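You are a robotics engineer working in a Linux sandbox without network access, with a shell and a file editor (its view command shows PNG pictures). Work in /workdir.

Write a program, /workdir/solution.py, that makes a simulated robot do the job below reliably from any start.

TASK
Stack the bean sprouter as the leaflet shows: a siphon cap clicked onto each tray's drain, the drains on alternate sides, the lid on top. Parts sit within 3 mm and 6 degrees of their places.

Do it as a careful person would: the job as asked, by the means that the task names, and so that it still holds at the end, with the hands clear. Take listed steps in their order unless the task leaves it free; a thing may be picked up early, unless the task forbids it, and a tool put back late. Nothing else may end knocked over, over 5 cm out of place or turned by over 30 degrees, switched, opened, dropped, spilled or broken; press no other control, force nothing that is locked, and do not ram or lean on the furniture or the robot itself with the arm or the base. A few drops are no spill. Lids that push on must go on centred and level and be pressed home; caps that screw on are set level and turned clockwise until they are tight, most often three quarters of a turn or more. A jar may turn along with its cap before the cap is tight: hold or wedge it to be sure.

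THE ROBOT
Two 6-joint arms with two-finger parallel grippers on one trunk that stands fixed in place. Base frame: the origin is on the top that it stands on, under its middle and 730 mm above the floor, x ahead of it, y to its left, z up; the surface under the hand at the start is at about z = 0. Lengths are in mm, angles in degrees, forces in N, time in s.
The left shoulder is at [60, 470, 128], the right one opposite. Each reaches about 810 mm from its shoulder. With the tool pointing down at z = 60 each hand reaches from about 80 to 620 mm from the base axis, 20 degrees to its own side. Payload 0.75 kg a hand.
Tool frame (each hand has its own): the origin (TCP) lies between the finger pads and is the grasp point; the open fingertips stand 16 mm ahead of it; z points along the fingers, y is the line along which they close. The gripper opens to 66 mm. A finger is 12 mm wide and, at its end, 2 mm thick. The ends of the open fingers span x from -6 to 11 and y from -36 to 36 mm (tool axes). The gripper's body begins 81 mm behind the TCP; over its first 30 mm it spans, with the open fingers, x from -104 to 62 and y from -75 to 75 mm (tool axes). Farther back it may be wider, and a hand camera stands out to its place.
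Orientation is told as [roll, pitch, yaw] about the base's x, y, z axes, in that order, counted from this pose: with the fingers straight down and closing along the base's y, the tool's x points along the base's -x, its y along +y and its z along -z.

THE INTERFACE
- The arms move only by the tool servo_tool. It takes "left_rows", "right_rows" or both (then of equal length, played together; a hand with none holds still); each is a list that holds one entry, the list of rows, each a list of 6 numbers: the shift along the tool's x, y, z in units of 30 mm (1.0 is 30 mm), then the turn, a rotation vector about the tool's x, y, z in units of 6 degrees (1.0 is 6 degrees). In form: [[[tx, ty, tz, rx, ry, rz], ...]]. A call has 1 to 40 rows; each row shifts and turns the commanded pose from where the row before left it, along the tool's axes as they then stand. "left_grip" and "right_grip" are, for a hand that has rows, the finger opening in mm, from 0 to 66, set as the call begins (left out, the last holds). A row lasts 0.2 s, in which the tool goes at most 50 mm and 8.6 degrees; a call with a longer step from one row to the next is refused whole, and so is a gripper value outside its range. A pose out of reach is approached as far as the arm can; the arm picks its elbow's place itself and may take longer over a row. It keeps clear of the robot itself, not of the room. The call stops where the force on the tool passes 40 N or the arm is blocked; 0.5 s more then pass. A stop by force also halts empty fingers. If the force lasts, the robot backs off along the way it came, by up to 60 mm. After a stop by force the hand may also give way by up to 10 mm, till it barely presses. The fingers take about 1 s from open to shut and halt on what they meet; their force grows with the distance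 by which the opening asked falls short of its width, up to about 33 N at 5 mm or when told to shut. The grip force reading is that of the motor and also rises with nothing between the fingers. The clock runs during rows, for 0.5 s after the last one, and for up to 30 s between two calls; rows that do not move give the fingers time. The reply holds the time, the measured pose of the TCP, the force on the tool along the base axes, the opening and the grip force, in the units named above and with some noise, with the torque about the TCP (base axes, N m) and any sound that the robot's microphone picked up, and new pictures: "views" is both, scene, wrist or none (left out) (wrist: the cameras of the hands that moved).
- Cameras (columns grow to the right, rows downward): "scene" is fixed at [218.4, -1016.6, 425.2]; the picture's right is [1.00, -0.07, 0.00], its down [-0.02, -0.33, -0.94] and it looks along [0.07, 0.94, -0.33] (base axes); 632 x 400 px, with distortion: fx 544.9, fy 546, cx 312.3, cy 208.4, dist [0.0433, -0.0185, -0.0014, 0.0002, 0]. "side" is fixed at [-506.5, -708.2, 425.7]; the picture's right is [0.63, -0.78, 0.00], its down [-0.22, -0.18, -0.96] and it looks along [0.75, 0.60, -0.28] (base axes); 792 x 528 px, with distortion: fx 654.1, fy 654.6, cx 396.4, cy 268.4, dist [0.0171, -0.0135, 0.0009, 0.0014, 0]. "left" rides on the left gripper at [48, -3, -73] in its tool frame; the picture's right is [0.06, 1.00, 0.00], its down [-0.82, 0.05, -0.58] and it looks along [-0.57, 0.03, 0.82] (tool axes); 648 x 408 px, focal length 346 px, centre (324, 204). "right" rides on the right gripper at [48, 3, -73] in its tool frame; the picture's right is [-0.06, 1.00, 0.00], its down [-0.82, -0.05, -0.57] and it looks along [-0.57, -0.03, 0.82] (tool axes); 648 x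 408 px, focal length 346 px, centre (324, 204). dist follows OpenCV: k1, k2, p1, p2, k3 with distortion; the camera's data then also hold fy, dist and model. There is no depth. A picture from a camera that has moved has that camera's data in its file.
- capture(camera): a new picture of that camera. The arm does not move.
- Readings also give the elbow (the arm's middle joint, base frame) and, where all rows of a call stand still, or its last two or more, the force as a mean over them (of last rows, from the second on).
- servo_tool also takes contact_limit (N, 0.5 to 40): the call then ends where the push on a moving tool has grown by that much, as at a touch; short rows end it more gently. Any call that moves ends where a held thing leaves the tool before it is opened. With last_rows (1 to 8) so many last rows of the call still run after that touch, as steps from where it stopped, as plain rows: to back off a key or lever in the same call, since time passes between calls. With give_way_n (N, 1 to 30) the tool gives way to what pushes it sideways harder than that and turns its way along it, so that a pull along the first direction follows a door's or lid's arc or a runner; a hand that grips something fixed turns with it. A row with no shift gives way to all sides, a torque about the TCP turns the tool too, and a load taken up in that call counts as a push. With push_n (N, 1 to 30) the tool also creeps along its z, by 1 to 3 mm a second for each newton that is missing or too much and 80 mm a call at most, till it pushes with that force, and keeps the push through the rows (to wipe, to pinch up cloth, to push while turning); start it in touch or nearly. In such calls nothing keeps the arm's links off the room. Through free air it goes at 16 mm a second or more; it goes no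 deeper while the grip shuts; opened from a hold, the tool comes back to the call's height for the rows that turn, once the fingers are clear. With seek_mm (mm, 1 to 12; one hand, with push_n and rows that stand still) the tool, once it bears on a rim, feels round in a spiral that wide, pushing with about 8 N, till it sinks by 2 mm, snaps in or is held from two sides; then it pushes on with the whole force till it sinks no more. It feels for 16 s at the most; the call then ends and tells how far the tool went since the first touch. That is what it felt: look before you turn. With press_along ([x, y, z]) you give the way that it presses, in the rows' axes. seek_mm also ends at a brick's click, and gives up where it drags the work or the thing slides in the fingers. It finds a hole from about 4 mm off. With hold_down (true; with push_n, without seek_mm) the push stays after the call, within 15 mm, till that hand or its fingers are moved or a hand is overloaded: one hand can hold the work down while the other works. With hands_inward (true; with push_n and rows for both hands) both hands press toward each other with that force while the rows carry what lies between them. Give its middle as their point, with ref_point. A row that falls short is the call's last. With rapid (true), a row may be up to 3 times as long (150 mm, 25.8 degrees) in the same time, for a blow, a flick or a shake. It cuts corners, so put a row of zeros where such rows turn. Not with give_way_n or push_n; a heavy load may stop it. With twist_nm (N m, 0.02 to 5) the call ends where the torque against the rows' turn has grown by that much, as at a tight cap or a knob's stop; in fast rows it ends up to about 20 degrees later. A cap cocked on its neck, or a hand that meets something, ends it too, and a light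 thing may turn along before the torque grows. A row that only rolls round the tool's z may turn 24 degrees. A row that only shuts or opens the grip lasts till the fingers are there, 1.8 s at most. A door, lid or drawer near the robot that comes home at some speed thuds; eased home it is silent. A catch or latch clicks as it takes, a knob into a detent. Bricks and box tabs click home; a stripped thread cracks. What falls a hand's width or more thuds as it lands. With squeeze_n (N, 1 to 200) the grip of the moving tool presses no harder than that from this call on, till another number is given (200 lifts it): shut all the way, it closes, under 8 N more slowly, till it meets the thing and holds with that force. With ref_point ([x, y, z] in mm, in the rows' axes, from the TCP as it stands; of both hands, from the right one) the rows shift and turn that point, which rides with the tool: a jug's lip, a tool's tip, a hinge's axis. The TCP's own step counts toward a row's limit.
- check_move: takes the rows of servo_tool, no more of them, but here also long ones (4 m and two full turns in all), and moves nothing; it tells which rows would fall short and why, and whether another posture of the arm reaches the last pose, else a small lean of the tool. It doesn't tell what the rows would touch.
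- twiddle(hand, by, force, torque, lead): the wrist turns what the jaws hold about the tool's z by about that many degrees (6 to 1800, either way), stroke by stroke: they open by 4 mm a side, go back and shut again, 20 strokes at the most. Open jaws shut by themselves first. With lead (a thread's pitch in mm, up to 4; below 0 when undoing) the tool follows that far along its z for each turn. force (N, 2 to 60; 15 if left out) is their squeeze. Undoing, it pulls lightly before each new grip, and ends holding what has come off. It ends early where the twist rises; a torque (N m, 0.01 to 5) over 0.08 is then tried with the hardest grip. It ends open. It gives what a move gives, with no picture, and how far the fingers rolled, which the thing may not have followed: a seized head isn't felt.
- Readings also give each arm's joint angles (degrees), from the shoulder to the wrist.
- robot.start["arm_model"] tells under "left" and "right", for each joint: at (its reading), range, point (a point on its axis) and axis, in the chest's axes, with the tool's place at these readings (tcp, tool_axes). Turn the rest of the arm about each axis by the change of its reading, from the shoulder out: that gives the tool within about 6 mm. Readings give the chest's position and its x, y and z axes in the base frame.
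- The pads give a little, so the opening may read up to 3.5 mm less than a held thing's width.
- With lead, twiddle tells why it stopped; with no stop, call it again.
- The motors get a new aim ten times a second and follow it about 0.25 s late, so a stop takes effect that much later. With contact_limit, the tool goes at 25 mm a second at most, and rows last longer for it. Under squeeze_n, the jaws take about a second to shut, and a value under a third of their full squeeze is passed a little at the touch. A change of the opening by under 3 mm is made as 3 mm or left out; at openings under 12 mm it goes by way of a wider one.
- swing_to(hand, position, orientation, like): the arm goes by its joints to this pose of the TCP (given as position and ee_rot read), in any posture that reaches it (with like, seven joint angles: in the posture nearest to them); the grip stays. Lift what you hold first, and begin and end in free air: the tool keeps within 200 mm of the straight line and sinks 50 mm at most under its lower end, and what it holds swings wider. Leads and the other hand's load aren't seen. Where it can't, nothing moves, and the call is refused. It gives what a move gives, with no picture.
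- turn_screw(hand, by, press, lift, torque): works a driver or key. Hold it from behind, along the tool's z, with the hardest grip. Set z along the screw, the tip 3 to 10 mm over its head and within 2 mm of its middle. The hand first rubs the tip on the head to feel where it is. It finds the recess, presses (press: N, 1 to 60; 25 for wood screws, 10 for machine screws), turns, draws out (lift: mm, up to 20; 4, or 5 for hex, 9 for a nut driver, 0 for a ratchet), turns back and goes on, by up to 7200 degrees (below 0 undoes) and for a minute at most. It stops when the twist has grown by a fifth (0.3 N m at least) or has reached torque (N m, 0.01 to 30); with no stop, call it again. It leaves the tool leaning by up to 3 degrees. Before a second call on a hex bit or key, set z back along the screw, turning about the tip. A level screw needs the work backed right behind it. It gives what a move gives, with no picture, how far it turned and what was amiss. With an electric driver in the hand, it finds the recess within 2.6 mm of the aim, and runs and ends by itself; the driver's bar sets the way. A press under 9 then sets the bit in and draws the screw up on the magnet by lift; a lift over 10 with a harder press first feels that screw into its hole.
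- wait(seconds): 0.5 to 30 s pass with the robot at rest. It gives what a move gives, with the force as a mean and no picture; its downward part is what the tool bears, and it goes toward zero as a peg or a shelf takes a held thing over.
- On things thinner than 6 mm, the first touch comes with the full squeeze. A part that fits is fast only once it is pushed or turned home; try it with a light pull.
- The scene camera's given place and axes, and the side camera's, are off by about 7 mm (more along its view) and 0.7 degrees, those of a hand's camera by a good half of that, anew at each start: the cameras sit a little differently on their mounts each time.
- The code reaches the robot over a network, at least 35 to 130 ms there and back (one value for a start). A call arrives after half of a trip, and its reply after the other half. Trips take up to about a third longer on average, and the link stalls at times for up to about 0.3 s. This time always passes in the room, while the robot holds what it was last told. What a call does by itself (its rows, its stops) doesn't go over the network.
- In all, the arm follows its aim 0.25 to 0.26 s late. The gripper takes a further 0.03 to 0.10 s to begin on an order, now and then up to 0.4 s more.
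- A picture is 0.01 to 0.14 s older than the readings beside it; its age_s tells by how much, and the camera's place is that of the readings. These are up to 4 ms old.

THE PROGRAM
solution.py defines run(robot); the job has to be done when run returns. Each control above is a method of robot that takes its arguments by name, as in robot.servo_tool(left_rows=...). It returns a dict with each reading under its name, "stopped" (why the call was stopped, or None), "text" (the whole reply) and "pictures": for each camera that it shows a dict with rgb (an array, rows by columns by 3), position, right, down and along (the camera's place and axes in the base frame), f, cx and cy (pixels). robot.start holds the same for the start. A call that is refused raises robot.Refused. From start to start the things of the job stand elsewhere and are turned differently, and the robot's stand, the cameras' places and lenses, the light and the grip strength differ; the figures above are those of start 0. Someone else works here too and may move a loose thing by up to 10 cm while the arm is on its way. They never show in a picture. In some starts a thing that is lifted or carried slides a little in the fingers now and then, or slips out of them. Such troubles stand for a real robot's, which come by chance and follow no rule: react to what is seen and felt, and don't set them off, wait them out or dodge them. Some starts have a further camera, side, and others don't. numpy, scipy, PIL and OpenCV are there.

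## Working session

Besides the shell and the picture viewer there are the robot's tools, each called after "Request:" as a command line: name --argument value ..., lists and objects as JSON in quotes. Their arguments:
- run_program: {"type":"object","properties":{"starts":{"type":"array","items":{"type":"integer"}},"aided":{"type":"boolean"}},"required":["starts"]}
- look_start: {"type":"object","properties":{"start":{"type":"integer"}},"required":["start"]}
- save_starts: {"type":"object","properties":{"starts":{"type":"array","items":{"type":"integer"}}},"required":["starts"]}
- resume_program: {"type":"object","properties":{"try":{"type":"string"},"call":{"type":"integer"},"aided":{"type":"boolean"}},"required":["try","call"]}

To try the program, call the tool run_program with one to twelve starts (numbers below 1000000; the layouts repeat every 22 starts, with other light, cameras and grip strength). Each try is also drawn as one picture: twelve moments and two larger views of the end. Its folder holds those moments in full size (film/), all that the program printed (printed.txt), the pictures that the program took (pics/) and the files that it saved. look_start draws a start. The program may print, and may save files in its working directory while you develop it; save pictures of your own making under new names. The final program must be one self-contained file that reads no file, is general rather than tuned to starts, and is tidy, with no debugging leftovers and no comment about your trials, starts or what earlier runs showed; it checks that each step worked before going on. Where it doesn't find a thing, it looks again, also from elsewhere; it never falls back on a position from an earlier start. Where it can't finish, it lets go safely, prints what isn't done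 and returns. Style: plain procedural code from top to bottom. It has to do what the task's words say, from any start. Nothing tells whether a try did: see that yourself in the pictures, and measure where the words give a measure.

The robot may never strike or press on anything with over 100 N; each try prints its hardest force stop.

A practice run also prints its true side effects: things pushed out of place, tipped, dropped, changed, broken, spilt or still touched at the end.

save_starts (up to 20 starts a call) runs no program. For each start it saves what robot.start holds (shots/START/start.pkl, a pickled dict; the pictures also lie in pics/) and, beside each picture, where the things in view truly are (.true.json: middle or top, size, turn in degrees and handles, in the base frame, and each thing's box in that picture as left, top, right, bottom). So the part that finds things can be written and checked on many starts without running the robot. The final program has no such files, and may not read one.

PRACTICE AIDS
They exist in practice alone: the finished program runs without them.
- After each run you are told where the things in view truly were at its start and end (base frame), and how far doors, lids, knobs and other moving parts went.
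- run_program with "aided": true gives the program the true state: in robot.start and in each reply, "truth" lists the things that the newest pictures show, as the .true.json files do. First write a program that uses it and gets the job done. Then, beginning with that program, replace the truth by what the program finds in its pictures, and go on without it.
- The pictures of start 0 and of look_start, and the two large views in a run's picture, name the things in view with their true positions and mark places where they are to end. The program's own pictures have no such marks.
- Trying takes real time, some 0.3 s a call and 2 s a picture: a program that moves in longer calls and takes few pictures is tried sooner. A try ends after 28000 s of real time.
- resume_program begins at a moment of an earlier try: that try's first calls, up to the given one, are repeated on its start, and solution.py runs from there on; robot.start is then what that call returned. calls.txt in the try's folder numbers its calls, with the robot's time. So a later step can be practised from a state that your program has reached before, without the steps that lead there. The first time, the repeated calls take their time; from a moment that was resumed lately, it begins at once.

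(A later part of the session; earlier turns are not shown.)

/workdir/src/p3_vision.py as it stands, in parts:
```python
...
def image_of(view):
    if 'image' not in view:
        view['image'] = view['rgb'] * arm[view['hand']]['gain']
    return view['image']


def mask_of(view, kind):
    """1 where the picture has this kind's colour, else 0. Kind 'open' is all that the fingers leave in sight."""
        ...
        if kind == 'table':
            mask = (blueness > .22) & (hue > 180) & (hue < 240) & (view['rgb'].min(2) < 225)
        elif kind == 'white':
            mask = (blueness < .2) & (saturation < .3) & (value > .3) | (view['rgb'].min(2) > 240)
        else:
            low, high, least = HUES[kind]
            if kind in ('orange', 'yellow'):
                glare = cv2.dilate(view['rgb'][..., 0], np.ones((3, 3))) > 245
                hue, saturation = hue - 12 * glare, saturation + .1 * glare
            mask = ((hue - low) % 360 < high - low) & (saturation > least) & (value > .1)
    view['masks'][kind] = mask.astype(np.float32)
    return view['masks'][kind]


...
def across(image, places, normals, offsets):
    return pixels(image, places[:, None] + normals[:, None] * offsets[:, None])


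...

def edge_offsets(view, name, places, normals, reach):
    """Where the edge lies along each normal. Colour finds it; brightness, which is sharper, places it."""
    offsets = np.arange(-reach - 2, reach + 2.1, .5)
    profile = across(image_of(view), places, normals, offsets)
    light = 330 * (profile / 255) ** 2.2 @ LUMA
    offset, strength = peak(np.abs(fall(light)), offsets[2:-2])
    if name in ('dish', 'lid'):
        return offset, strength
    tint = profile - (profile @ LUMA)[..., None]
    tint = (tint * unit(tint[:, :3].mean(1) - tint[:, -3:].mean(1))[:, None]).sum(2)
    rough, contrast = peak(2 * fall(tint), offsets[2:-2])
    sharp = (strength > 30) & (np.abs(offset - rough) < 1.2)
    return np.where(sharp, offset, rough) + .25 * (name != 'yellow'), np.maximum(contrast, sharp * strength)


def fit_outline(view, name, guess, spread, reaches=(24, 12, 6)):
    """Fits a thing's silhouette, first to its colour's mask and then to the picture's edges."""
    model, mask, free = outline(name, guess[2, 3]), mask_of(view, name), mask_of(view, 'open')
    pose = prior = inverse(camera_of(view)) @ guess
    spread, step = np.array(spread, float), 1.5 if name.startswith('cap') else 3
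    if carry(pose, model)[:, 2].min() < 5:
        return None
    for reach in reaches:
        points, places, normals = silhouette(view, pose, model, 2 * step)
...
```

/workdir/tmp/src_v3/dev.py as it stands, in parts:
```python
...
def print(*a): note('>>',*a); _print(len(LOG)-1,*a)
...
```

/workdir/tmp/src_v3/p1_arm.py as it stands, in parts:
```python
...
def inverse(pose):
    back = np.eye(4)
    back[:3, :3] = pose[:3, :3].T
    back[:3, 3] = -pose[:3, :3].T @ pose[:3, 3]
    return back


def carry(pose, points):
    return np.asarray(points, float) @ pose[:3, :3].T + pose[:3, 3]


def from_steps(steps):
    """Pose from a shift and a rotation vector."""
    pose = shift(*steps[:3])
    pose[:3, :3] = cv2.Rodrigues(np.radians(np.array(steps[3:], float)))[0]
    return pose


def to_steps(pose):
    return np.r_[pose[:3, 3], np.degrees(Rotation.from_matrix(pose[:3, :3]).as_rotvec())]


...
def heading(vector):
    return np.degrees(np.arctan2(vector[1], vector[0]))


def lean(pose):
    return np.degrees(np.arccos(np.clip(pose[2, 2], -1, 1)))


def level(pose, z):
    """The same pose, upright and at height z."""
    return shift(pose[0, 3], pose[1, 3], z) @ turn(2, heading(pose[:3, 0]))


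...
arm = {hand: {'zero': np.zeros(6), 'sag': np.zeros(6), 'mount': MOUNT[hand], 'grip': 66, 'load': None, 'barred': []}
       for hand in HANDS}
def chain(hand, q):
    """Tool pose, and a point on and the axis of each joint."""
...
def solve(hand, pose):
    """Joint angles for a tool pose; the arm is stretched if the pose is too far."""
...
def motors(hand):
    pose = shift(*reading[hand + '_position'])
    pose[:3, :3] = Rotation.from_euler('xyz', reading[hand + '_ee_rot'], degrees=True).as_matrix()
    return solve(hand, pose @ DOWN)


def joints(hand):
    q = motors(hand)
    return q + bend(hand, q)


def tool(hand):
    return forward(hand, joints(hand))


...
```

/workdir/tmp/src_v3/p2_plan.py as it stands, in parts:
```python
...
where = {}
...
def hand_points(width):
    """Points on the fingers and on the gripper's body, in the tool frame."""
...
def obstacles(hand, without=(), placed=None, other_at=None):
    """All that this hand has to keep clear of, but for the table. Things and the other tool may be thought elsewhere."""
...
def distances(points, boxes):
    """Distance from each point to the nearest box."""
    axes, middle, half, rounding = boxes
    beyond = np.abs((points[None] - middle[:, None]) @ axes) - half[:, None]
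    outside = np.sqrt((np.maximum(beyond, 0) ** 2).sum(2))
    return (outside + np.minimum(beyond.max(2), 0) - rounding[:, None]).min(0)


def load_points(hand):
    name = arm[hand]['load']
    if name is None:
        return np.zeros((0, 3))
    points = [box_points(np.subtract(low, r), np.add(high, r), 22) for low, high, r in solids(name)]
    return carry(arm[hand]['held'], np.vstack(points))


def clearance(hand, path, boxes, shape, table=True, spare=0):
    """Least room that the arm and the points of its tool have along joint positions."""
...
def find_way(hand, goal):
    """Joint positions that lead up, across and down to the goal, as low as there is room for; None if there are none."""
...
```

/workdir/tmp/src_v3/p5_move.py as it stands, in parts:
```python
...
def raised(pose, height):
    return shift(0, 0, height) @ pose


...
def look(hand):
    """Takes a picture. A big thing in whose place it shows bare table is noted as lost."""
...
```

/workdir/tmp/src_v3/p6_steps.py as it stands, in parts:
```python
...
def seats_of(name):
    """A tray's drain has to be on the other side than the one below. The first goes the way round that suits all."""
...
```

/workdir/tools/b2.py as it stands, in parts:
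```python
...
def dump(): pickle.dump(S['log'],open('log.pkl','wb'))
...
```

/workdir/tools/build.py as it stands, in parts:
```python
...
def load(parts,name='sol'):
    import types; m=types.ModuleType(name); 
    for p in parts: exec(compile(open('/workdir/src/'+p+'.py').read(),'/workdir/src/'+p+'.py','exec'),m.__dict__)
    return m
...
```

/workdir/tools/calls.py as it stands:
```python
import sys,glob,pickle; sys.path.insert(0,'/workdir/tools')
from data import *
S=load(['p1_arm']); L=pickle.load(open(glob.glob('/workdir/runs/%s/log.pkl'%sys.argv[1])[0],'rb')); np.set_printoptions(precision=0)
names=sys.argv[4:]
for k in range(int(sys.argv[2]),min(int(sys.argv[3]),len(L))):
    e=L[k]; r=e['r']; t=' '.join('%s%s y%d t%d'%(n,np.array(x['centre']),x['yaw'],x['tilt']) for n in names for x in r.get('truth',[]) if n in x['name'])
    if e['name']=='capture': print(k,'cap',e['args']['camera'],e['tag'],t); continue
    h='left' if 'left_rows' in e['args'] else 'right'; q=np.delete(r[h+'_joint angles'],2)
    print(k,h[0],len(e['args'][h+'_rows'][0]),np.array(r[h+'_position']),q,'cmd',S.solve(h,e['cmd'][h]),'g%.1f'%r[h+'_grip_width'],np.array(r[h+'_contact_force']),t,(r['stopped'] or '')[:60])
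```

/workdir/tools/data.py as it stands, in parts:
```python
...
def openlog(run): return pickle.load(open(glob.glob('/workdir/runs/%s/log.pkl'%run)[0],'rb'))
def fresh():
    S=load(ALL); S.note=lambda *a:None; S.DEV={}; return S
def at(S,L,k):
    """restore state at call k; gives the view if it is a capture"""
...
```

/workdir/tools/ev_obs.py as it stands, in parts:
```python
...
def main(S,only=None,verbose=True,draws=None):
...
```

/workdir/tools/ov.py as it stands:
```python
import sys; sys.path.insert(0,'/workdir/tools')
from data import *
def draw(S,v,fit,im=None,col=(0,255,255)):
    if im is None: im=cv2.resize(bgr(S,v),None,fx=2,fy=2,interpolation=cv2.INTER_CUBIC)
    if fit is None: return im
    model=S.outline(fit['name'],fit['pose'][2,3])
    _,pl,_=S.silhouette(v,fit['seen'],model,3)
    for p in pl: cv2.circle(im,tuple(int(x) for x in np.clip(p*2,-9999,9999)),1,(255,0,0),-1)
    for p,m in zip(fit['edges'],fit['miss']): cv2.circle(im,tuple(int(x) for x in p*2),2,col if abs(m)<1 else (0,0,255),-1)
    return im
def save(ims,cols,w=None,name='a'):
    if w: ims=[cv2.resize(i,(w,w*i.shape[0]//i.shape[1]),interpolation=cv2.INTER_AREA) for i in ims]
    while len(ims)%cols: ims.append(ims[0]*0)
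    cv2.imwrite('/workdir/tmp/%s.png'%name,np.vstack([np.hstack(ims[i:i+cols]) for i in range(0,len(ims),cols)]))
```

View /workdir/tmp/a.png

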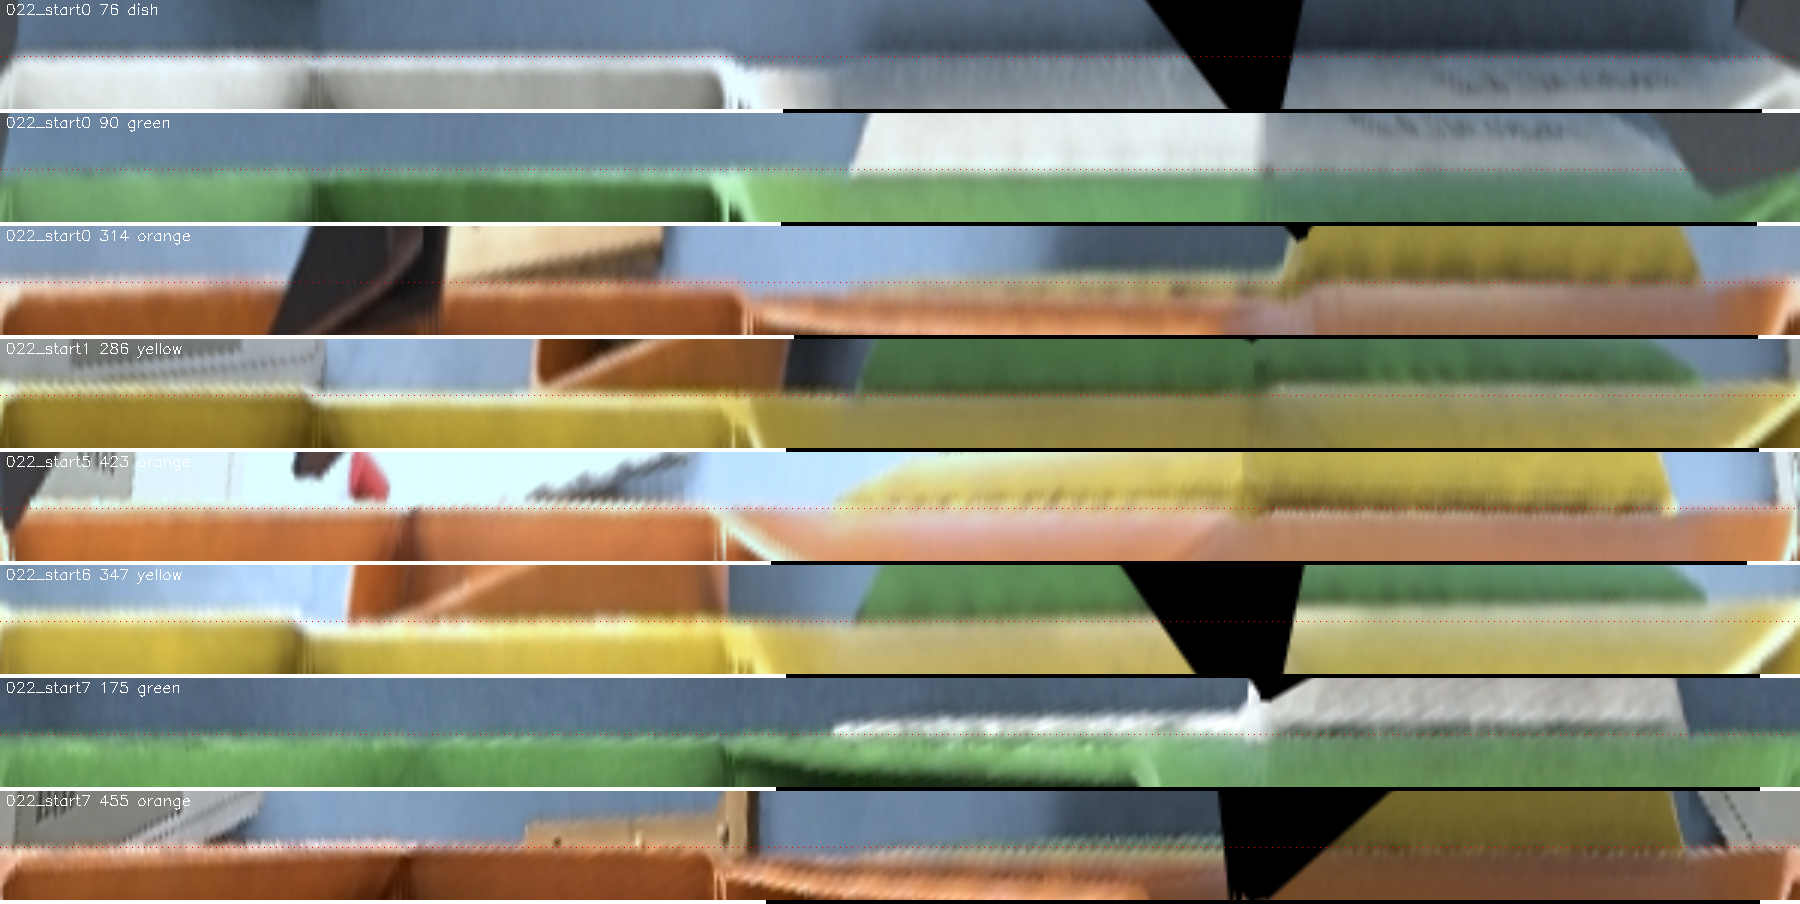

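```bash
cd /workdir; export OMP_NUM_THREADS=1; grep -n "" runs/022_start5/notes.txt | cut -d: -f2- | awk '$1>=95 && $1<=125 || $1>=195 && $1<=245 || $1>=555 && $1<=585 || $1>=685' | cut -c1-170; python3 tools/calls.py 022_start5 113 121 | cut -c1-150; python3 tools/calls.py 022_start5 689 702 lid| cut -c1-200;  python3 tools/calls.py 022_start6 59 64 | cut -c1-200; sed -n 2,10p runs/022_start6/notes.txt
```

```text
96 in hand 0 [ 0.7 0.9 1.1 0.2 -0.4 -0. ] 0.92 0.37
105 above cap [ 3.3 2.2 -0.1] axis 2 'vote 1.67' 0.97
112 grip cap2 16.8 [-0.3 0.7 0.7]
116 in hand 0 [ 1.8 -0.7 -1.7 -0.4 7.9 0.1] 0.97 0.51
119 !! stopped in row 2 right hand: the force on the tool passed its limit at 40 N the reading
119 >> Trying again: the right arm was stopped: stopped in row 2 right hand: the force on the tool passed its limit at 40 N the readings are from after the stop; the comm
196 look yellow [-5.2 -0.1 -5.7 -2.6 2.1 0.4] 0.64 0.61 2.8
196 plan left 21 [ 0. 53.5 32. ] 0
199 above [-2.6 -6. -0.4 1.9 -0.3 -0.6] 0.75 0.22
207 grip yellow 16.8 [-2.5 3. -2.7]
207 >> Trying again: yellow is not where it was.
219 found yellow [299.3 382.8 0.2] 155.95024776517937 0.6037685918349851 1.3401573879913895
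221 look yellow [-6.9 -0.9 -4.9 -2.4 1.1 0.1] 0.54 0.54 2.8
221 plan left 21 [ 0. 53.5 32. ] 0
224 above [-0.7 -6.1 -1. 1.6 -0.6 -0.1] 0.87 0.25
232 grip yellow 18.4 [-1.5 2.3 -1.5]
232 >> Trying again: yellow is not where it was.
244 found yellow [295.7 378.8 -0. ] 156.08734290909092 0.6295778440795667 1.177848950400055
556 look lid [ 0.1 0.8 0.4 -0.5 -0.3 0.1] 0.97 0.82 -0.4
556 plan right 24 [ 0. 0. 20.] 0
559 above [ 0.1 1.2 -0.4 -0. 0.4 0.1] 0.98 0.39
566 grip lid 15.0 [ 0.8 -0.6 0.9]
568 ref [-0.5 0.7 -0.1 0.2 0.2 0. ] 0.78 0.76
568 >> Trying again: the right hand has no free way.
581 look lid [-0.2 -2.4 -0.1 -0.2 0. -0.1] 0.99 0.73 -0.3
581 plan right 24 [ 0. 0. 20.] 0
584 above [ 0.1 1.6 -0.2 0.2 0.4 0.1] 0.98 0.4
687 grip lid 15.0 [-0.1 0.6 0.9]
689 ref [ 0. 0.2 0.2 0.2 0.3 -0. ] 0.79 0.76
689 >> Trying again: the right hand has no free way.
695 !! stopped in row 2 right hand: the force on the tool passed its limit at 40 N the reading
695 >> Trying again: the right arm was stopped: stopped in row 2 right hand: the force on the tool passed its limit at 40 N the readings are from after the stop; the comm
699 !! stopped in row 2 right hand: the force on the tool passed its limit at 40 N the reading
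699 >> Trying again: the right arm was stopped: stopped in row 2 right hand: the force on the tool passed its limit at 40 N the readings are from after the stop; the comm
703 !! stopped in row 2 right hand: the force on the tool passed its limit at 40 N the reading
703 >> While letting go: the right arm was stopped: stopped in row 2 right hand: the force on the tool passed its limit at 40 N the readings are from after the stop; the 
708 >> Giving up: it went wrong 8 times. Not done: put the lid on; clear the hands.
113 r 6 [ 250. -532.   42.] [ -46.    6.  135.   29.   76. -155.] cmd [ -46.    5.  135.   28.   76. -154.] g16.8 [ -1.   1. -11.]  
114 r 40 [ 256. -532.   47.] [-24.  14. 122.   7.  88. -12.] cmd [-22.  15. 120.   4.  88.   5.] g16.3 [-12.   4.   1.]  
115 r 12 [ 260. -534.   47.] [-22.  15. 120.   4.  89.   4.] cmd [-22.  15. 120.   4.  88.   5.] g16.3 [-12.   4.   2.]  
116 cap right put 
117 r 9 [ 264. -534.   21.] [-22.  24. 116.   5.  91.   5.] cmd [-22.  25. 116.   5.  90.   5.] g16.3 [-15.   6.   9.]  
118 r 2 [ 264. -534.   21.] [-22.  24. 116.   5.  91.   4.] cmd [-22.  26. 116.   4.  90.   5.] g16.3 [-13.   6.  22.]  
119 r 2 [ 264. -535.   21.] [-22.  24. 116.   5.  91.   4.] cmd [-22.  28. 116.   4.  89.   4.] g16.3 [-1. -0.  4.]  stopped in row 2 (right hand): th
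120 r 5 [ 264. -535.   21.] [-22.  24. 116.   5.  91.   4.] cmd [-22.  24. 116.   5.  91.   4.] g16.3 [-2.  0.  3.]  
689 cap left ref lid lid[ 262. -440.   39.] y-173 t1
690 l 21 [265. 477. 251.] [ -2. -28. 112.  -0.  97.   2.] cmd [  1. -28. 113.   1.  97.  -3.] g65.9 [11. -1.  6.] lid[ 263. -440.   40.] y-173 t0 
691 r 5 [ 268. -440.   55.] [  9. -18. 144.  -1.  53.   2.] cmd [  9. -18. 143.  -2.  53.   3.] g15.0 [ 3.  2. -8.] lid[ 264. -440.   41.] y-173 t0 
692 r 15 [ 268. -438.   60.] [ 10. -18. 143.  -1.  54.   2.] cmd [ 10. -18. 143.  -2.  54.   3.] g15.0 [ 1. -0.  8.] lid[ 265. -438.   42.] y-173 t0 
693 r 7 [ 269. -437.   33.] [ 10. -14. 146.  -1.  47.   2.] cmd [  9. -13. 146.  -2.  47.   2.] g15.0 [ 2.  0. 10.] lid[ 266. -437.   15.] y-173 t0 
694 r 2 [ 271. -437.   33.] [ 10. -14. 146.  -1.  46.   2.] cmd [  9. -13. 147.  -3.  46.   3.] g15.0 [-2.  3. 34.] lid[ 267. -437.   15.] y-173 t0 
695 r 2 [ 271. -437.   32.] [ 10. -14. 146.  -1.  46.   2.] cmd [  9. -12. 147.  -3.  45.   3.] g15.0 [-1.  0.  5.] lid[ 267. -437.   15.] y-173 t0 stopped in row 2 (right hand): the force on the tool
696 r 5 [ 271. -437.   32.] [ 10. -14. 146.  -1.  46.   2.] cmd [ 10. -14. 146.  -1.  46.   2.] g15.0 [-1.  1.  1.] lid[ 267. -437.   15.] y-173 t0 
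697 r 17 [ 270. -439.   55.] [  9. -17. 143.  -1.  53.   2.] cmd [  9. -17. 144.  -1.  53.   2.] g15.0 [0. 0. 7.] lid[ 265. -439.   35.] y-174 t1 
698 r 7 [ 268. -437.   36.] [ 10. -15. 146.  -1.  47.   2.] cmd [ 10. -14. 147.  -1.  47.   2.] g15.0 [ 3. -1. 15.] lid[ 264. -437.   15.] y-173 t0 
699 r 2 [ 270. -436.   35.] [ 10. -15. 146.  -1.  46.   2.] cmd [ 10. -12. 147.  -1.  46.   2.] g15.0 [-2. -0.  6.] lid[ 267. -437.   15.] y-173 t0 stopped in row 2 (right hand): the force on the tool
700 r 5 [ 270. -436.   35.] [ 10. -15. 146.  -1.  46.   2.] cmd [ 10. -15. 146.  -1.  46.   2.] g15.0 [-1. -0.  1.] lid[ 267. -437.   15.] y-173 t0 
701 r 17 [ 267. -439.   57.] [  9. -18. 144.  -1.  54.   2.] cmd [  9. -17. 144.  -1.  53.   2.] g15.0 [-1.  0.  6.] lid[ 263. -439.   37.] y-174 t2 
59 l 6 [296. 213.  66.] [ 44.   6. 115.   7.  59.  34.] cmd [-44.   5. 114.  -7.  59. -34.] g2.6 [  0.   0. -11.]  
60 cap right ref green 
61 l 40 [207.  83. 228.] [ 66.  11.  76.   6.  94. -53.] cmd [-74.  39.  49.  -6.  91. 117.] g2.6 [-6. 15. -7.]  
62 l 20 [199. -21. 163.] [  72.   33.   53.    5.   94. -101.] cmd [-74.  39.  49.  -6.  91. 117.] g2.6 [-6. 24. -9.]  
63 r 32 [ 274. -469.  250.] [  1. -28. 113.  -0.  94.   3.] cmd [  1. -29. 113.  -1.  94.   3.] g65.9 [12.  2.  6.]  
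46 == stack the green tray
48 look green [-0.9 0.7 0.2 0.6 0.8 0.1] 0.95 0.83 2.6
48 plan left 19 [ 0. -53.5 32. ] 0
51 above [ 0.9 -0.3 -0.7 -0.6 -0.8 -0.3] 0.94 0.24
58 grip green 2.6 [ 0.6 -0.7 0.3]
60 ref [-1.1 -0.2 -0.2 -0.2 -0.3 0.1] 0.93 0.89
62 >> Trying again: the left arm was stopped: a pose was out of reach.
76 >> Trying again: green is not where it was.
84 found green [287.4 181.7 0.5] 167.24437263818632 1.2629345157712224 1.6781212950553082
```

```bash
cd /workdir; cut -c1-150 runs/022_start2/notes.txt | grep -v "in hand\|edge\|watch\| tray \[" | tail -42
```

```text
92 above cap [-2.8 -0.4 -2.4] axis 0 'vote -0.00' 1.0
100 grip cap2 22.2 [-0.4 -0. 0.7]
112 above cap [ 0.3 -3.5 0.9] axis 5 'vote 2.61' 1.0
117 grip cap2 16.4 [0.9 0.4 0.4]
130 above cap [ 0.6 -0.3 0.3] axis 1 'vote 1.40' 0.76
138 grip cap2 16.4 [0.4 1. 0.5]
140 spin 12 4
147 aim [-0.1 0.8 4.9] T[1.4 1.1 6.5] t3
149 low [-1.1 -1.4 -9.1] T[ 0.4 -0.9 -7.5] t5
153 on drain 1.0 T[ 0.4 0.1 -14.5] t0
163 !! stopped in row 3 right hand: the force on the tool passed its limit at 43 N the reading
163 pressed 7 [ 0.9 -1.8 -2.4] {''} [0.7 -0.1 2.2] stopped in row 3 right hand: the force on the tool passed its limit at 43 N the readings are from a
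165 >> Trying again: the cap has not clicked.
170 on drain 1.0 T[ 0.4 0.1 -14.5] t0
179 !! stopped in row 3 right hand: the force on the tool passed its limit at 40 N the reading
179 pressed 6 [ 2.6 -2.2 -3.2] {''} [0.5 -0.7 2.9] stopped in row 3 right hand: the force on the tool passed its limit at 40 N the readings are from a
181 >> Trying again: the cap has not clicked.
185 on drain 1.0 T[ 0.4 0.1 -14.5] t0
196 !! stopped in row 3 right hand: the force on the tool passed its limit at 40 N the reading
196 pressed 7 [ 2.4 0.4 -3.5] {''} [0.2 -2.3 2.5] stopped in row 3 right hand: the force on the tool passed its limit at 40 N the readings are from af
198 >> Trying again: the cap has not clicked.
202 on drain 1.0 T[ 0.4 0.1 -14.5] t0
212 !! stopped in row 3 right hand: the force on the tool passed its limit at 40 N the reading
212 pressed 6 [ 2.3 -2.4 -3.7] {''} [0.9 -1.2 3.0] stopped in row 3 right hand: the force on the tool passed its limit at 40 N the readings are from a
214 >> Trying again: the cap has not clicked.
218 on drain 1.0 T[ 0.4 0.1 -14.5] t0
231 !! stopped in row 3 right hand: the force on the tool passed its limit at 45 N the reading
231 pressed 7 [ 3.3 -0.9 -3.1] {''} [0.8 -0.9 1.9] stopped in row 3 right hand: the force on the tool passed its limit at 45 N the readings are from a
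233 >> Trying again: the cap has not clicked.
237 on drain 1.0 T[ 0.4 0.1 -14.5] t0
247 !! stopped in row 3 right hand: the force on the tool passed its limit at 41 N the reading
247 pressed 7 [ 1.2 -1.3 -3.3] {''} [0.7 -0.6 3.4] stopped in row 3 right hand: the force on the tool passed its limit at 41 N the readings are from a
249 >> Trying again: the cap has not clicked.
253 on drain 1.0 T[ 0.4 0.1 -14.5] t0
267 !! stopped in row 3 right hand: the force on the tool passed its limit at 40 N the reading
267 pressed 7 [-0. -1.4 -3.4] {''} [-0.2 -2.0 2.6] stopped in row 3 right hand: the force on the tool passed its limit at 40 N the readings are from a
269 >> Trying again: the cap has not clicked.
273 on drain 1.0 T[ 0.4 0.1 -14.5] t0
283 !! stopped in row 3 right hand: the force on the tool passed its limit at 40 N the reading
283 pressed 7 [ 1. -3. -2.3] {''} [0.4 -0.1 2.5] stopped in row 3 right hand: the force on the tool passed its limit at 40 N the readings are from aft
285 >> Trying again: the cap has not clicked.
287 >> Giving up: it went wrong 8 times. Not done: click a cap into the green tray; stack the yellow tray; click a cap into the yellow tray; stack the
```

```bash
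cd /workdir; export OMP_NUM_THREADS=1; cat > tmp/t1.py <<'E'
import sys; sys.path.insert(0,'/workdir/tools')
from ov import *
S=fresh(); L=openlog('022_start5'); ims=[]
v=at(S,L,196); fit=S.fit_outline(v,'yellow',S.where['yellow'],(15,15,4,1.5,1.5,8),(45,24,12,6)); print(fit['match'],S.to_steps(S.inverse(S.where['yellow'])@fit['pose'])); ims.append(draw(S,v,fit))
m=cv2.resize(S.mask_of(v,'yellow'),None,fx=2,fy=2,interpolation=0); raw=cv2.resize(v['rgb'][...,::-1].copy(),None,fx=2,fy=2,interpolation=cv2.INTER_CUBIC); raw[m<.5]//=3; ims.append(raw)
v=at(S,L,199); fit=S.fit_outline(v,'yellow',S.where['yellow'],(8,8,2,1,1,4),(20,10,6)); print(fit['match'],S.to_steps(S.inverse(S.where['yellow'])@fit['pose'])); ims.append(draw(S,v,fit))
m=cv2.resize(S.mask_of(v,'yellow'),None,fx=2,fy=2,interpolation=0); raw=cv2.resize(v['rgb'][...,::-1].copy(),None,fx=2,fy=2,interpolation=cv2.INTER_CUBIC); raw[m<.5]//=3; ims.append(raw)
save([i[:560,250:1100] for i in ims],2)
print(S.arm['left']['gain'])
L=openlog('022_start6'); print(L[62]['r']['text'][:300]); print(L[61]['r']['text'][:200])
at(S,L,61)
c=L[60]['cmd']['left']
for k in (61,62):
    for i,row in enumerate(L[k]['args']['left_rows'][0]):
        c=c@S.from_steps(np.multiply(row,[30,30,30,6,6,6]))
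        if k==62 and i>8: print(k,i,S.solve('left',c),c[:3,3])
print(S.solve('left',S.tool('left')))
E
python3 tmp/t1.py
```

```text
0.746268656716418 [-1.46 -1.31  0.49 -1.92 -0.09 -0.15]
0.3696969696969697 [-1.78 -1.93  0.18 -0.35  0.04  2.15]
[0.88 1.   1.1 ]
clock: 157.0
left_position: [198.8, -21.4, 163.4]
left_ee_rot: [-0.1, -5.6, -173.8]
left_contact_force: [-6.4, 23.5, -9.0]
left_wrist_torque: [-0.33, -0.08, 0.07]
left_grip_width: 2.6
left_grip_force: 22.2
left_joint angles: [72.1, 33.4, 0.0, 53.4, 5.4, 94.3, -101.4]
left_elbow: [125.9, 265.0, 345.9
clock: 154.5
left_position: [207.3, 83.3, 227.9]
left_ee_rot: [-4.3, -3.9, -119.3]
left_contact_force: [-5.9, 15.4, -7.0]
left_wrist_torque: [0.3, 0.0, 0.0]
left_grip_width: 2.6
left_grip_force: 21.5

62 9 [-72.72  35.81  50.24  -5.63  94.74 106.78] [195.86 -32.62 158.41]
62 10 [-73.14  37.53  47.97  -5.63  95.25 110.03] [194.   -39.37 154.41]
62 11 [-73.5   39.08  45.87  -5.63  95.78 112.86] [192.27 -45.2  150.96]
62 12 [-73.76  40.7   43.5   -5.73  96.67 115.25] [190.88 -50.25 148.2 ]
62 13 [-73.99  42.12  41.4   -5.82  97.49 117.29] [189.62 -54.4  145.73]
62 14 [-73.99  39.53  43.8   -5.82  95.49 117.33] [189.22 -53.5  157.63]
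62 15 [-73.99  39.33  45.36  -5.82  94.13 117.33] [189.2  -53.59 151.4 ]
62 16 [-73.99  39.23  46.69  -5.82  92.91 117.32] [189.22 -53.77 145.46]
62 17 [-73.99  39.16  47.88  -5.82  91.79 117.32] [189.25 -53.93 139.85]
62 18 [-73.99  39.1   49.01  -5.82  90.72 117.32] [189.26 -53.98 134.52]
62 19 [-73.99  39.1   49.01  -5.82  90.72 117.32] [189.26 -53.98 134.52]
[-68.95  12.64  74.13   0.6   93.82  51.5 ]
```

View /workdir/tmp/a.png

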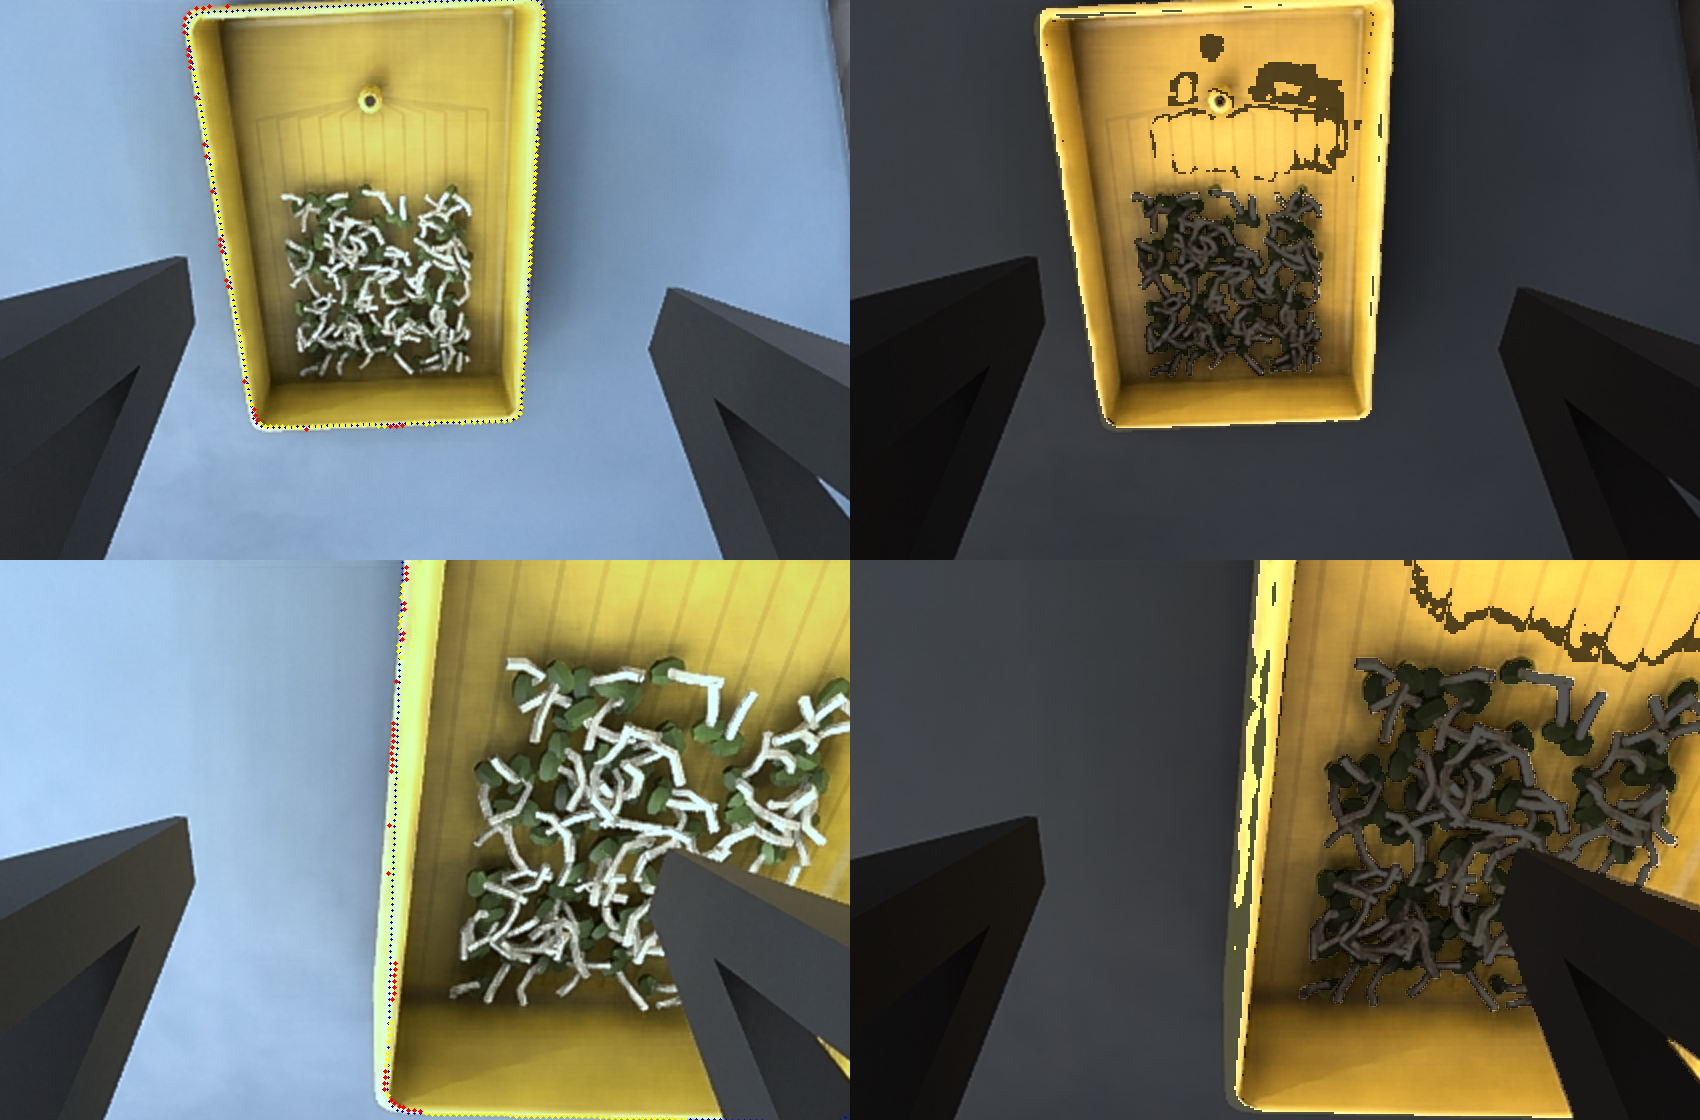

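```bash
cd /workdir; export OMP_NUM_THREADS=1; python3 - <<'E'
p='/workdir/src/p3_vision.py'; s=open(p).read()
s=s.replace("""        view['image'] = view['rgb'] * arm[view['hand']]['gain']
""","""        gain = arm[view['hand']]['gain']
        view['image'] = np.minimum(view['rgb'] * gain, 255 * gain.min())
""")
s=s.replace("""                hue, saturation = hue - 12 * glare, saturation + .1 * glare
""","""                high, least = high + 20 * glare * (kind == 'orange'), least - .17 * glare
""")
s=s.replace('''def edge_offsets(view, name, places, normals, reach):''','''def edge_offsets(view, name, points, places, normals, reach):''').replace("edge_offsets(view, name, places, normals, reach)\n","edge_offsets(view, name, points, places, normals, reach)\n")
open(p,'w').write(s)
E
cat > tools/ev_look.py <<'E'
import sys; sys.path.insert(0,'/workdir/tools')
from ov import *
import os
CACHE='/workdir/tmp/look.pkl'
def collect(pats):
    out=[]
    for d in sorted(sum([glob.glob('/workdir/runs/%s'%a) for a in pats],[])):
        L=pickle.load(open(d+'/log.pkl','rb')); name=None; seen=set()
        for l in open(d+'/notes.txt'):
            w=l.split()
            if w[1:2]==['look']: name=w[2]
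            elif not(w[1:2]==['above'] and w[2]!='cap'): continue
            if (name,w[1]) in seen: continue
            seen.add((name,w[1])); k=j=int(w[0])
            while L[j]['name']=='capture': j-=1
            out.append((os.path.basename(d),k,w[1],name,[{**L[j],'r':{a:b for a,b in L[j]['r'].items() if a!='pictures'}},L[k]]))
    return out
def looks(S,verbose=False):
    res={}
    for run,k,kind,name,L in pickle.load(open(CACHE,'rb')):
        v=at(S,L,1); g=S.level(S.where[name],0)
        fit=S.fit_outline(v,name,g,(15,15,4,1.5,1.5,8),(45,24,12,6)) if kind=='look' else S.fit_outline(v,name,g,(8,8,2,1,1,4),(20,10,6))
        if not fit or np.linalg.norm(fit['pose'][:3,3]-g[:3,3])>15: continue
        r=[fit['pose'][2,3],S.lean(fit['pose']),fit['match']]; res.setdefault((kind,name),[]).append(r)
        if verbose: print(run,k,kind,name,np.round(r,2))
    for key,r in sorted(res.items()):
        r=np.array(r); print(key,len(r),'mean',np.round(r.mean(0),2).tolist(),'sd',np.round(r.std(0),2).tolist(),'min match %.2f'%r[:,-1].min())
if __name__=='__main__':
    if sys.argv[1]=='collect': pickle.dump(collect(sys.argv[2:]),open(CACHE,'wb'))
    else: looks(fresh(),sys.argv[1]=='v')
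E
python3 tools/ev_look.py collect '022_*' '021_*' '020_*'
cat > tmp/t2.py <<'E'
import sys; sys.path.insert(0,'/workdir/tools')
from ev_obs import *
from ev_look import looks
def variant(S,outw,thr,off,offr):
    def eo(view,name,points,places,normals,reach):
        peak,fall,LUMA,unit=S.peak,S.fall,S.LUMA,S.unit
        offsets = np.arange(-reach - 3, reach + 3.1, .5)
        profile = S.across(S.image_of(view), places, normals, offsets)
        drop = fall(330 * (profile / 255) ** 2.2 @ LUMA); o=offsets[2:-2]
        if name in ('dish', 'lid'): return peak(np.abs(drop)[:,2:-2], o[2:-2])
        tint = profile - (profile @ LUMA)[..., None]
        tint = (tint * unit(tint[:, :3].mean(1) - tint[:, -3:].mean(1))[:, None]).sum(2)
        rough, contrast = peak(2 * fall(tint)[:,2:-2], o[2:-2])
        offset,strength=peak(np.abs(drop)[:,2:-2],o[2:-2])
        sharp = (strength > 30) & (np.abs(offset - rough) < 1.2)
        res=np.where(sharp, offset+off, rough+offr)
        d=o-rough[:,None]
        gl,gs=peak(np.maximum(drop,0)*(d>-1.8)*(d<outw+.6),o)
        rim=(points[:,2]>30)&(gs>thr)&(gl-rough>-1.2)&(gl-rough<outw)
        return np.where(rim,gl+off,res), np.maximum(np.maximum(contrast, sharp * strength),rim*gs)
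    S.edge_offsets=eo
for a in [None,(3,20,0,.25),(3,30,.25,.25),(2.2,20,0,.4)]:
    S=fresh(); print(a)
    if a: variant(S,*a)
    main(S,None,False); looks(S)
E
python3 tmp/t2.py | grep -v "'set'\|'lid') .*sd \[.*, .*, .*\] min match .*xx"
```

```text
None
('after', 'green') 13 mean [1.37, 0.35, 0.7, 0.72, 0.93] sd [0.47, 0.67, 0.63, 0.21, 0.04] min match 0.84
('after', 'lid') 4 mean [0.67, 0.48, -0.67, 0.25, 0.89] sd [0.71, 0.67, 1.13, 0.64, 0.07] min match 0.80
('after', 'orange') 6 mean [-2.01, -0.28, 1.83, 0.71, 0.73] sd [1.54, 1.03, 1.69, 0.66, 0.09] min match 0.59
('after', 'yellow') 8 mean [0.16, -0.06, 0.09, 0.31, 0.96] sd [0.26, 0.27, 0.47, 0.19, 0.02] min match 0.92
('ref', 'green') 15 mean 0.89 sd 0.05 min match 0.78
('ref', 'lid') 12 mean 0.76 sd 0.06 min match 0.66
('ref', 'orange') 7 mean 0.78 sd 0.09 min match 0.66
('ref', 'yellow') 8 mean 0.98 sd 0.03 min match 0.92
('above', 'green') 11 mean [0.51, 0.26, 0.9] sd [0.54, 0.12, 0.1] min match 0.69
('above', 'lid') 5 mean [0.3, 0.43, 1.0] sd [0.73, 0.06, 0.0] min match 0.99
('above', 'orange') 6 mean [0.15, 0.43, 0.91] sd [0.55, 0.15, 0.14] min match 0.60
('above', 'yellow') 8 mean [0.91, 0.52, 0.89] sd [0.92, 0.27, 0.07] min match 0.76
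('look', 'green') 14 mean [0.05, 1.11, 0.85] sd [1.64, 0.79, 0.12] min match 0.64
('look', 'lid') 5 mean [0.43, 0.49, 0.97] sd [0.45, 0.14, 0.05] min match 0.87
('look', 'orange') 7 mean [0.83, 1.06, 0.98] sd [0.39, 0.09, 0.02] min match 0.96
('look', 'yellow') 8 mean [0.84, 0.69, 0.95] sd [0.53, 0.4, 0.06] min match 0.85
(3, 20, 0, 0.25)
('after', 'green') 13 mean [1.69, 0.27, 0.45, 0.76, 0.93] sd [0.52, 0.66, 0.61, 0.18, 0.03] min match 0.87
('after', 'lid') 4 mean [1.05, 0.33, -1.77, 0.51, 0.89] sd [0.39, 0.91, 1.07, 0.49, 0.07] min match 0.80
('after', 'orange') 6 mean [-1.55, -0.16, 1.23, 1.29, 0.65] sd [1.21, 1.11, 1.2, 0.51, 0.09] min match 0.54
('after', 'yellow') 8 mean [-0.05, -0.01, 0.41, 0.25, 0.95] sd [0.34, 0.28, 0.26, 0.14, 0.04] min match 0.86
('ref', 'green') 15 mean 0.89 sd 0.05 min match 0.78
('ref', 'lid') 12 mean 0.71 sd 0.09 min match 0.62
('ref', 'orange') 7 mean 0.85 sd 0.08 min match 0.73
('ref', 'yellow') 8 mean 0.98 sd 0.02 min match 0.93
('above', 'green') 11 mean [0.35, 0.24, 0.91] sd [0.51, 0.14, 0.09] min match 0.72
('above', 'lid') 5 mean [0.3, 0.43, 1.0] sd [0.73, 0.06, 0.0] min match 0.99
('above', 'orange') 6 mean [-0.11, 0.35, 0.94] sd [0.57, 0.09, 0.11] min match 0.69
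('above', 'yellow') 8 mean [0.88, 0.32, 0.92] sd [0.69, 0.17, 0.08] min match 0.78
('look', 'green') 14 mean [0.13, 0.77, 0.88] sd [0.86, 0.55, 0.11] min match 0.70
('look', 'lid') 5 mean [0.43, 0.49, 0.97] sd [0.45, 0.14, 0.05] min match 0.87
('look', 'orange') 7 mean [0.25, 1.18, 0.98] sd [0.42, 0.08, 0.01] min match 0.97
('look', 'yellow') 8 mean [1.26, 0.48, 0.98] sd [0.8, 0.19, 0.03] min match 0.91
(3, 30, 0.25, 0.25)
('after', 'green') 13 mean [1.35, 0.27, 0.81, 0.74, 0.93] sd [0.52, 0.65, 0.56, 0.18, 0.04] min match 0.86
('after', 'lid') 4 mean [1.44, 0.29, -2.24, 0.59, 0.89] sd [0.54, 0.9, 1.02, 0.5, 0.07] min match 0.80
('after', 'orange') 6 mean [-0.69, 0.17, 0.36, 0.88, 0.67] sd [0.52, 0.9, 0.79, 0.23, 0.08] min match 0.56
('after', 'yellow') 8 mean [-0.1, -0.05, 0.34, 0.25, 0.95] sd [0.15, 0.27, 0.33, 0.14, 0.04] min match 0.83
('ref', 'green') 15 mean 0.89 sd 0.05 min match 0.78
('ref', 'lid') 12 mean 0.7 sd 0.07 min match 0.62
('ref', 'orange') 7 mean 0.84 sd 0.07 min match 0.73
('ref', 'yellow') 8 mean 0.98 sd 0.03 min match 0.92
('above', 'green') 11 mean [0.55, 0.23, 0.89] sd [0.52, 0.12, 0.12] min match 0.60
('above', 'lid') 5 mean [0.3, 0.43, 1.0] sd [0.73, 0.06, 0.0] min match 0.99
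('above', 'orange') 6 mean [0.11, 0.36, 0.93] sd [0.58, 0.09, 0.13] min match 0.65
('above', 'yellow') 8 mean [1.06, 0.3, 0.9] sd [0.7, 0.17, 0.09] min match 0.76
('look', 'green') 14 mean [0.69, 0.79, 0.86] sd [0.9, 0.46, 0.11] min match 0.68
('look', 'lid') 5 mean [0.43, 0.49, 0.97] sd [0.45, 0.14, 0.05] min match 0.87
('look', 'orange') 7 mean [0.85, 1.06, 0.98] sd [0.42, 0.09, 0.01] min match 0.95
('look', 'yellow') 8 mean [1.88, 0.42, 0.97] sd [0.78, 0.19, 0.04] min match 0.89
(2.2, 20, 0, 0.4)
('after', 'green') 13 mean [1.63, 0.29, 0.52, 0.76, 0.93] sd [0.56, 0.69, 0.66, 0.21, 0.04] min match 0.87
('after', 'lid') 4 mean [1.19, 0.32, -1.87, 0.52, 0.89] sd [0.36, 0.95, 1.01, 0.48, 0.07] min match 0.80
('after', 'orange') 6 mean [-0.92, 0.12, 0.62, 1.12, 0.68] sd [1.03, 0.83, 0.95, 0.4, 0.09] min match 0.52
('after', 'yellow') 8 mean [-0.03, -0.0, 0.39, 0.24, 0.95] sd [0.34, 0.28, 0.27, 0.13, 0.04] min match 0.86
('ref', 'green') 15 mean 0.89 sd 0.05 min match 0.78
('ref', 'lid') 12 mean 0.71 sd 0.09 min match 0.60
('ref', 'orange') 7 mean 0.83 sd 0.09 min match 0.70
('ref', 'yellow') 8 mean 0.98 sd 0.03 min match 0.92
('above', 'green') 11 mean [0.36, 0.24, 0.92] sd [0.51, 0.13, 0.09] min match 0.72
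('above', 'lid') 5 mean [0.3, 0.43, 1.0] sd [0.73, 0.06, 0.0] min match 0.99
('above', 'orange') 6 mean [-0.07, 0.35, 0.94] sd [0.5, 0.11, 0.11] min match 0.69
('above', 'yellow') 8 mean [0.9, 0.31, 0.93] sd [0.67, 0.17, 0.08] min match 0.78
('look', 'green') 14 mean [0.23, 0.7, 0.87] sd [0.81, 0.5, 0.1] min match 0.67
('look', 'lid') 5 mean [0.43, 0.49, 0.97] sd [0.45, 0.14, 0.05] min match 0.87
('look', 'orange') 7 mean [0.24, 1.18, 0.98] sd [0.43, 0.07, 0.02] min match 0.95
('look', 'yellow') 8 mean [1.25, 0.49, 0.96] sd [0.78, 0.19, 0.05] min match 0.88
```

```bash
cd /workdir; export OMP_NUM_THREADS=1; python3 - <<'E'
p='/workdir/src/p3_vision.py'; s=open(p).read()
a=s.index('def edge_offsets'); b=s.index('def fit_outline')
s=s[:a]+'''def edge_offsets(view, name, places, normals, on_rim, reach):
    """Where the edge lies along each normal. Colour finds it; brightness, which is sharper, places it."""
    offsets = np.arange(-reach - 3, reach + 3.1, .5)
    profile = across(image_of(view), places, normals, offsets)
    darkening, offsets = fall(330 * (profile / 255) ** 2.2 @ LUMA), offsets[2:-2]
    offset, strength = peak(np.abs(darkening[:, 2:-2]), offsets[2:-2])
    if name in ('dish', 'lid'):
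        return offset, strength
    tint = profile - (profile @ LUMA)[..., None]
    tint = (tint * unit(tint[:, :3].mean(1) - tint[:, -3:].mean(1))[:, None]).sum(2)
    rough, contrast = peak(2 * fall(tint)[:, 2:-2], offsets[2:-2])
    sharp = (strength > 30) & (np.abs(offset - rough) < 1.2)
    gleam, shine = peak(np.maximum(darkening, 0) * (np.abs(offsets - rough[:, None] - .9) < 2.7), offsets)
    gleams = on_rim & (shine > 20) & (np.abs(gleam - rough - .9) < 2.1)
    return (np.select([gleams, sharp], [gleam, offset], rough + .25),
            np.max([contrast, sharp * strength, gleams * shine], 0))


'''+s[b:]
s=s.replace("edge_offsets(view, name, points, places, normals, reach)","edge_offsets(view, name, places, normals, points[:, 2] > 30, reach)")
open(p,'w').write(s)
E
cat > tmp/t1.py <<'E'
import sys; sys.path.insert(0,'/workdir/tools')
from ov import *
S=fresh()
L=openlog('022_start6'); print(L[62]['r']['text'][-330:])
at(S,L,62); print(S.tool('right')[:3,3],S.motors('right'),S.motors('left'))
B=S.obstacles('left'); pts=S.carry(S.tool('left'),S.hand_points(3))
d=[S.distances(pts,[b[i:i+1] for b in B]).min() for i in range(len(B[0]))]; print(np.round(d[:20]))
pose,P,_=S.chain('left',S.joints('left')); print(P, S.distances(np.linspace(P[2],P[4],7),B))
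print(S.chain('right',S.joints('right'))[1])
# lid way
L=openlog('022_start5'); at(S,L,568); h='right'; goal=S.seats_of('lid')
print(S.where['lid'][:3,3],S.heading(S.where['lid'][:3,0]),S.joints(h))
boxes, shape = S.obstacles(h), np.vstack([S.hand_points(15), S.load_points(h)])
for g in goal:
    p=S.raised(g,32)@S.inverse(S.arm[h]['held']); q=S.solve(h,p); print(q,S.clearance(h,[q],boxes,shape),S.find_way(h,p) is not None)
print(S.clearance(h,[S.joints(h)],boxes,shape), S.tool('left')[:3,3],S.joints('left'))
E
python3 tmp/t1.py; python3 tools/ev_obs.py q | grep -v set
```

```text
torque: [-0.1, 0.0, 0.02]
right_grip_width: 65.9
right_grip_force: 0.0
right_joint angles: [49.9, 26.2, 0.0, 62.3, 19.5, 94.6, -97.3]
right_elbow: [180.2, -328.1, 370.9]
left joints allow a turn about the tool's z of: [70.0, -50.0]
chest position: [-0.2, 0.1, 128.1]
chest axes: [[1.0, 0.0, 0.0], [0.0, 1.0, 0.0], [0.0, 0.0, 1.0]]
[318.33 -69.86 194.59] [ 49.9   26.25  62.27  19.58  94.66 -97.23] [-72.09  33.44  53.38  -5.48  94.4  101.35]
[187.  68. 545. 342. 309. 309. 333. 399. 358. 358. 390.  70.  91.  26. 125.  46. 193. 103. 319. 303.]
[[ 60.   470.   128.  ]
 [ 60.   470.   128.  ]
 [118.1  258.45 341.11]
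 [118.1  258.45 341.11]
 [197.4  -30.33 358.96]
 [197.4  -30.33 358.96]] [213.33 222.94 192.24 169.66 138.11 103.4   71.54]
[[  60.   -470.    128.  ]
 [  60.   -470.    128.  ]
 [ 182.72 -330.59  371.01]
 [ 182.72 -330.59  371.01]
 [ 380.83 -105.53  380.87]
 [ 380.83 -105.53  380.87]]
[ 269.09 -438.66    0.38] 5.657711639752027 [  8.62 -16.47 143.2   -0.72  53.79   3.6 ]
[ 68.43  25.5   55.55  -0.05  99.01 -14.78] -2.8256220063306827 False
[ 68.39  24.24  57.58   0.05  98.13 165.2 ] 25.999999999999886 True
13.076582473444262 [197.    99.52 309.  ] [-68.8   -5.59  83.47  -1.81  81.1    6.35]
('after', 'green') 13 mean [1.69, 0.27, 0.45, 0.76, 0.93] sd [0.52, 0.66, 0.61, 0.18, 0.03] min match 0.87
('after', 'lid') 4 mean [1.05, 0.33, -1.77, 0.51, 0.89] sd [0.39, 0.91, 1.07, 0.49, 0.07] min match 0.80
('after', 'orange') 6 mean [-1.55, -0.16, 1.23, 1.29, 0.65] sd [1.21, 1.11, 1.2, 0.51, 0.09] min match 0.54
('after', 'yellow') 8 mean [-0.05, -0.01, 0.41, 0.25, 0.95] sd [0.34, 0.28, 0.26, 0.14, 0.04] min match 0.86
('ref', 'green') 15 mean 0.89 sd 0.05 min match 0.78
('ref', 'lid') 12 mean 0.71 sd 0.09 min match 0.62
('ref', 'orange') 7 mean 0.85 sd 0.08 min match 0.73
('ref', 'yellow') 8 mean 0.98 sd 0.02 min match 0.93
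```

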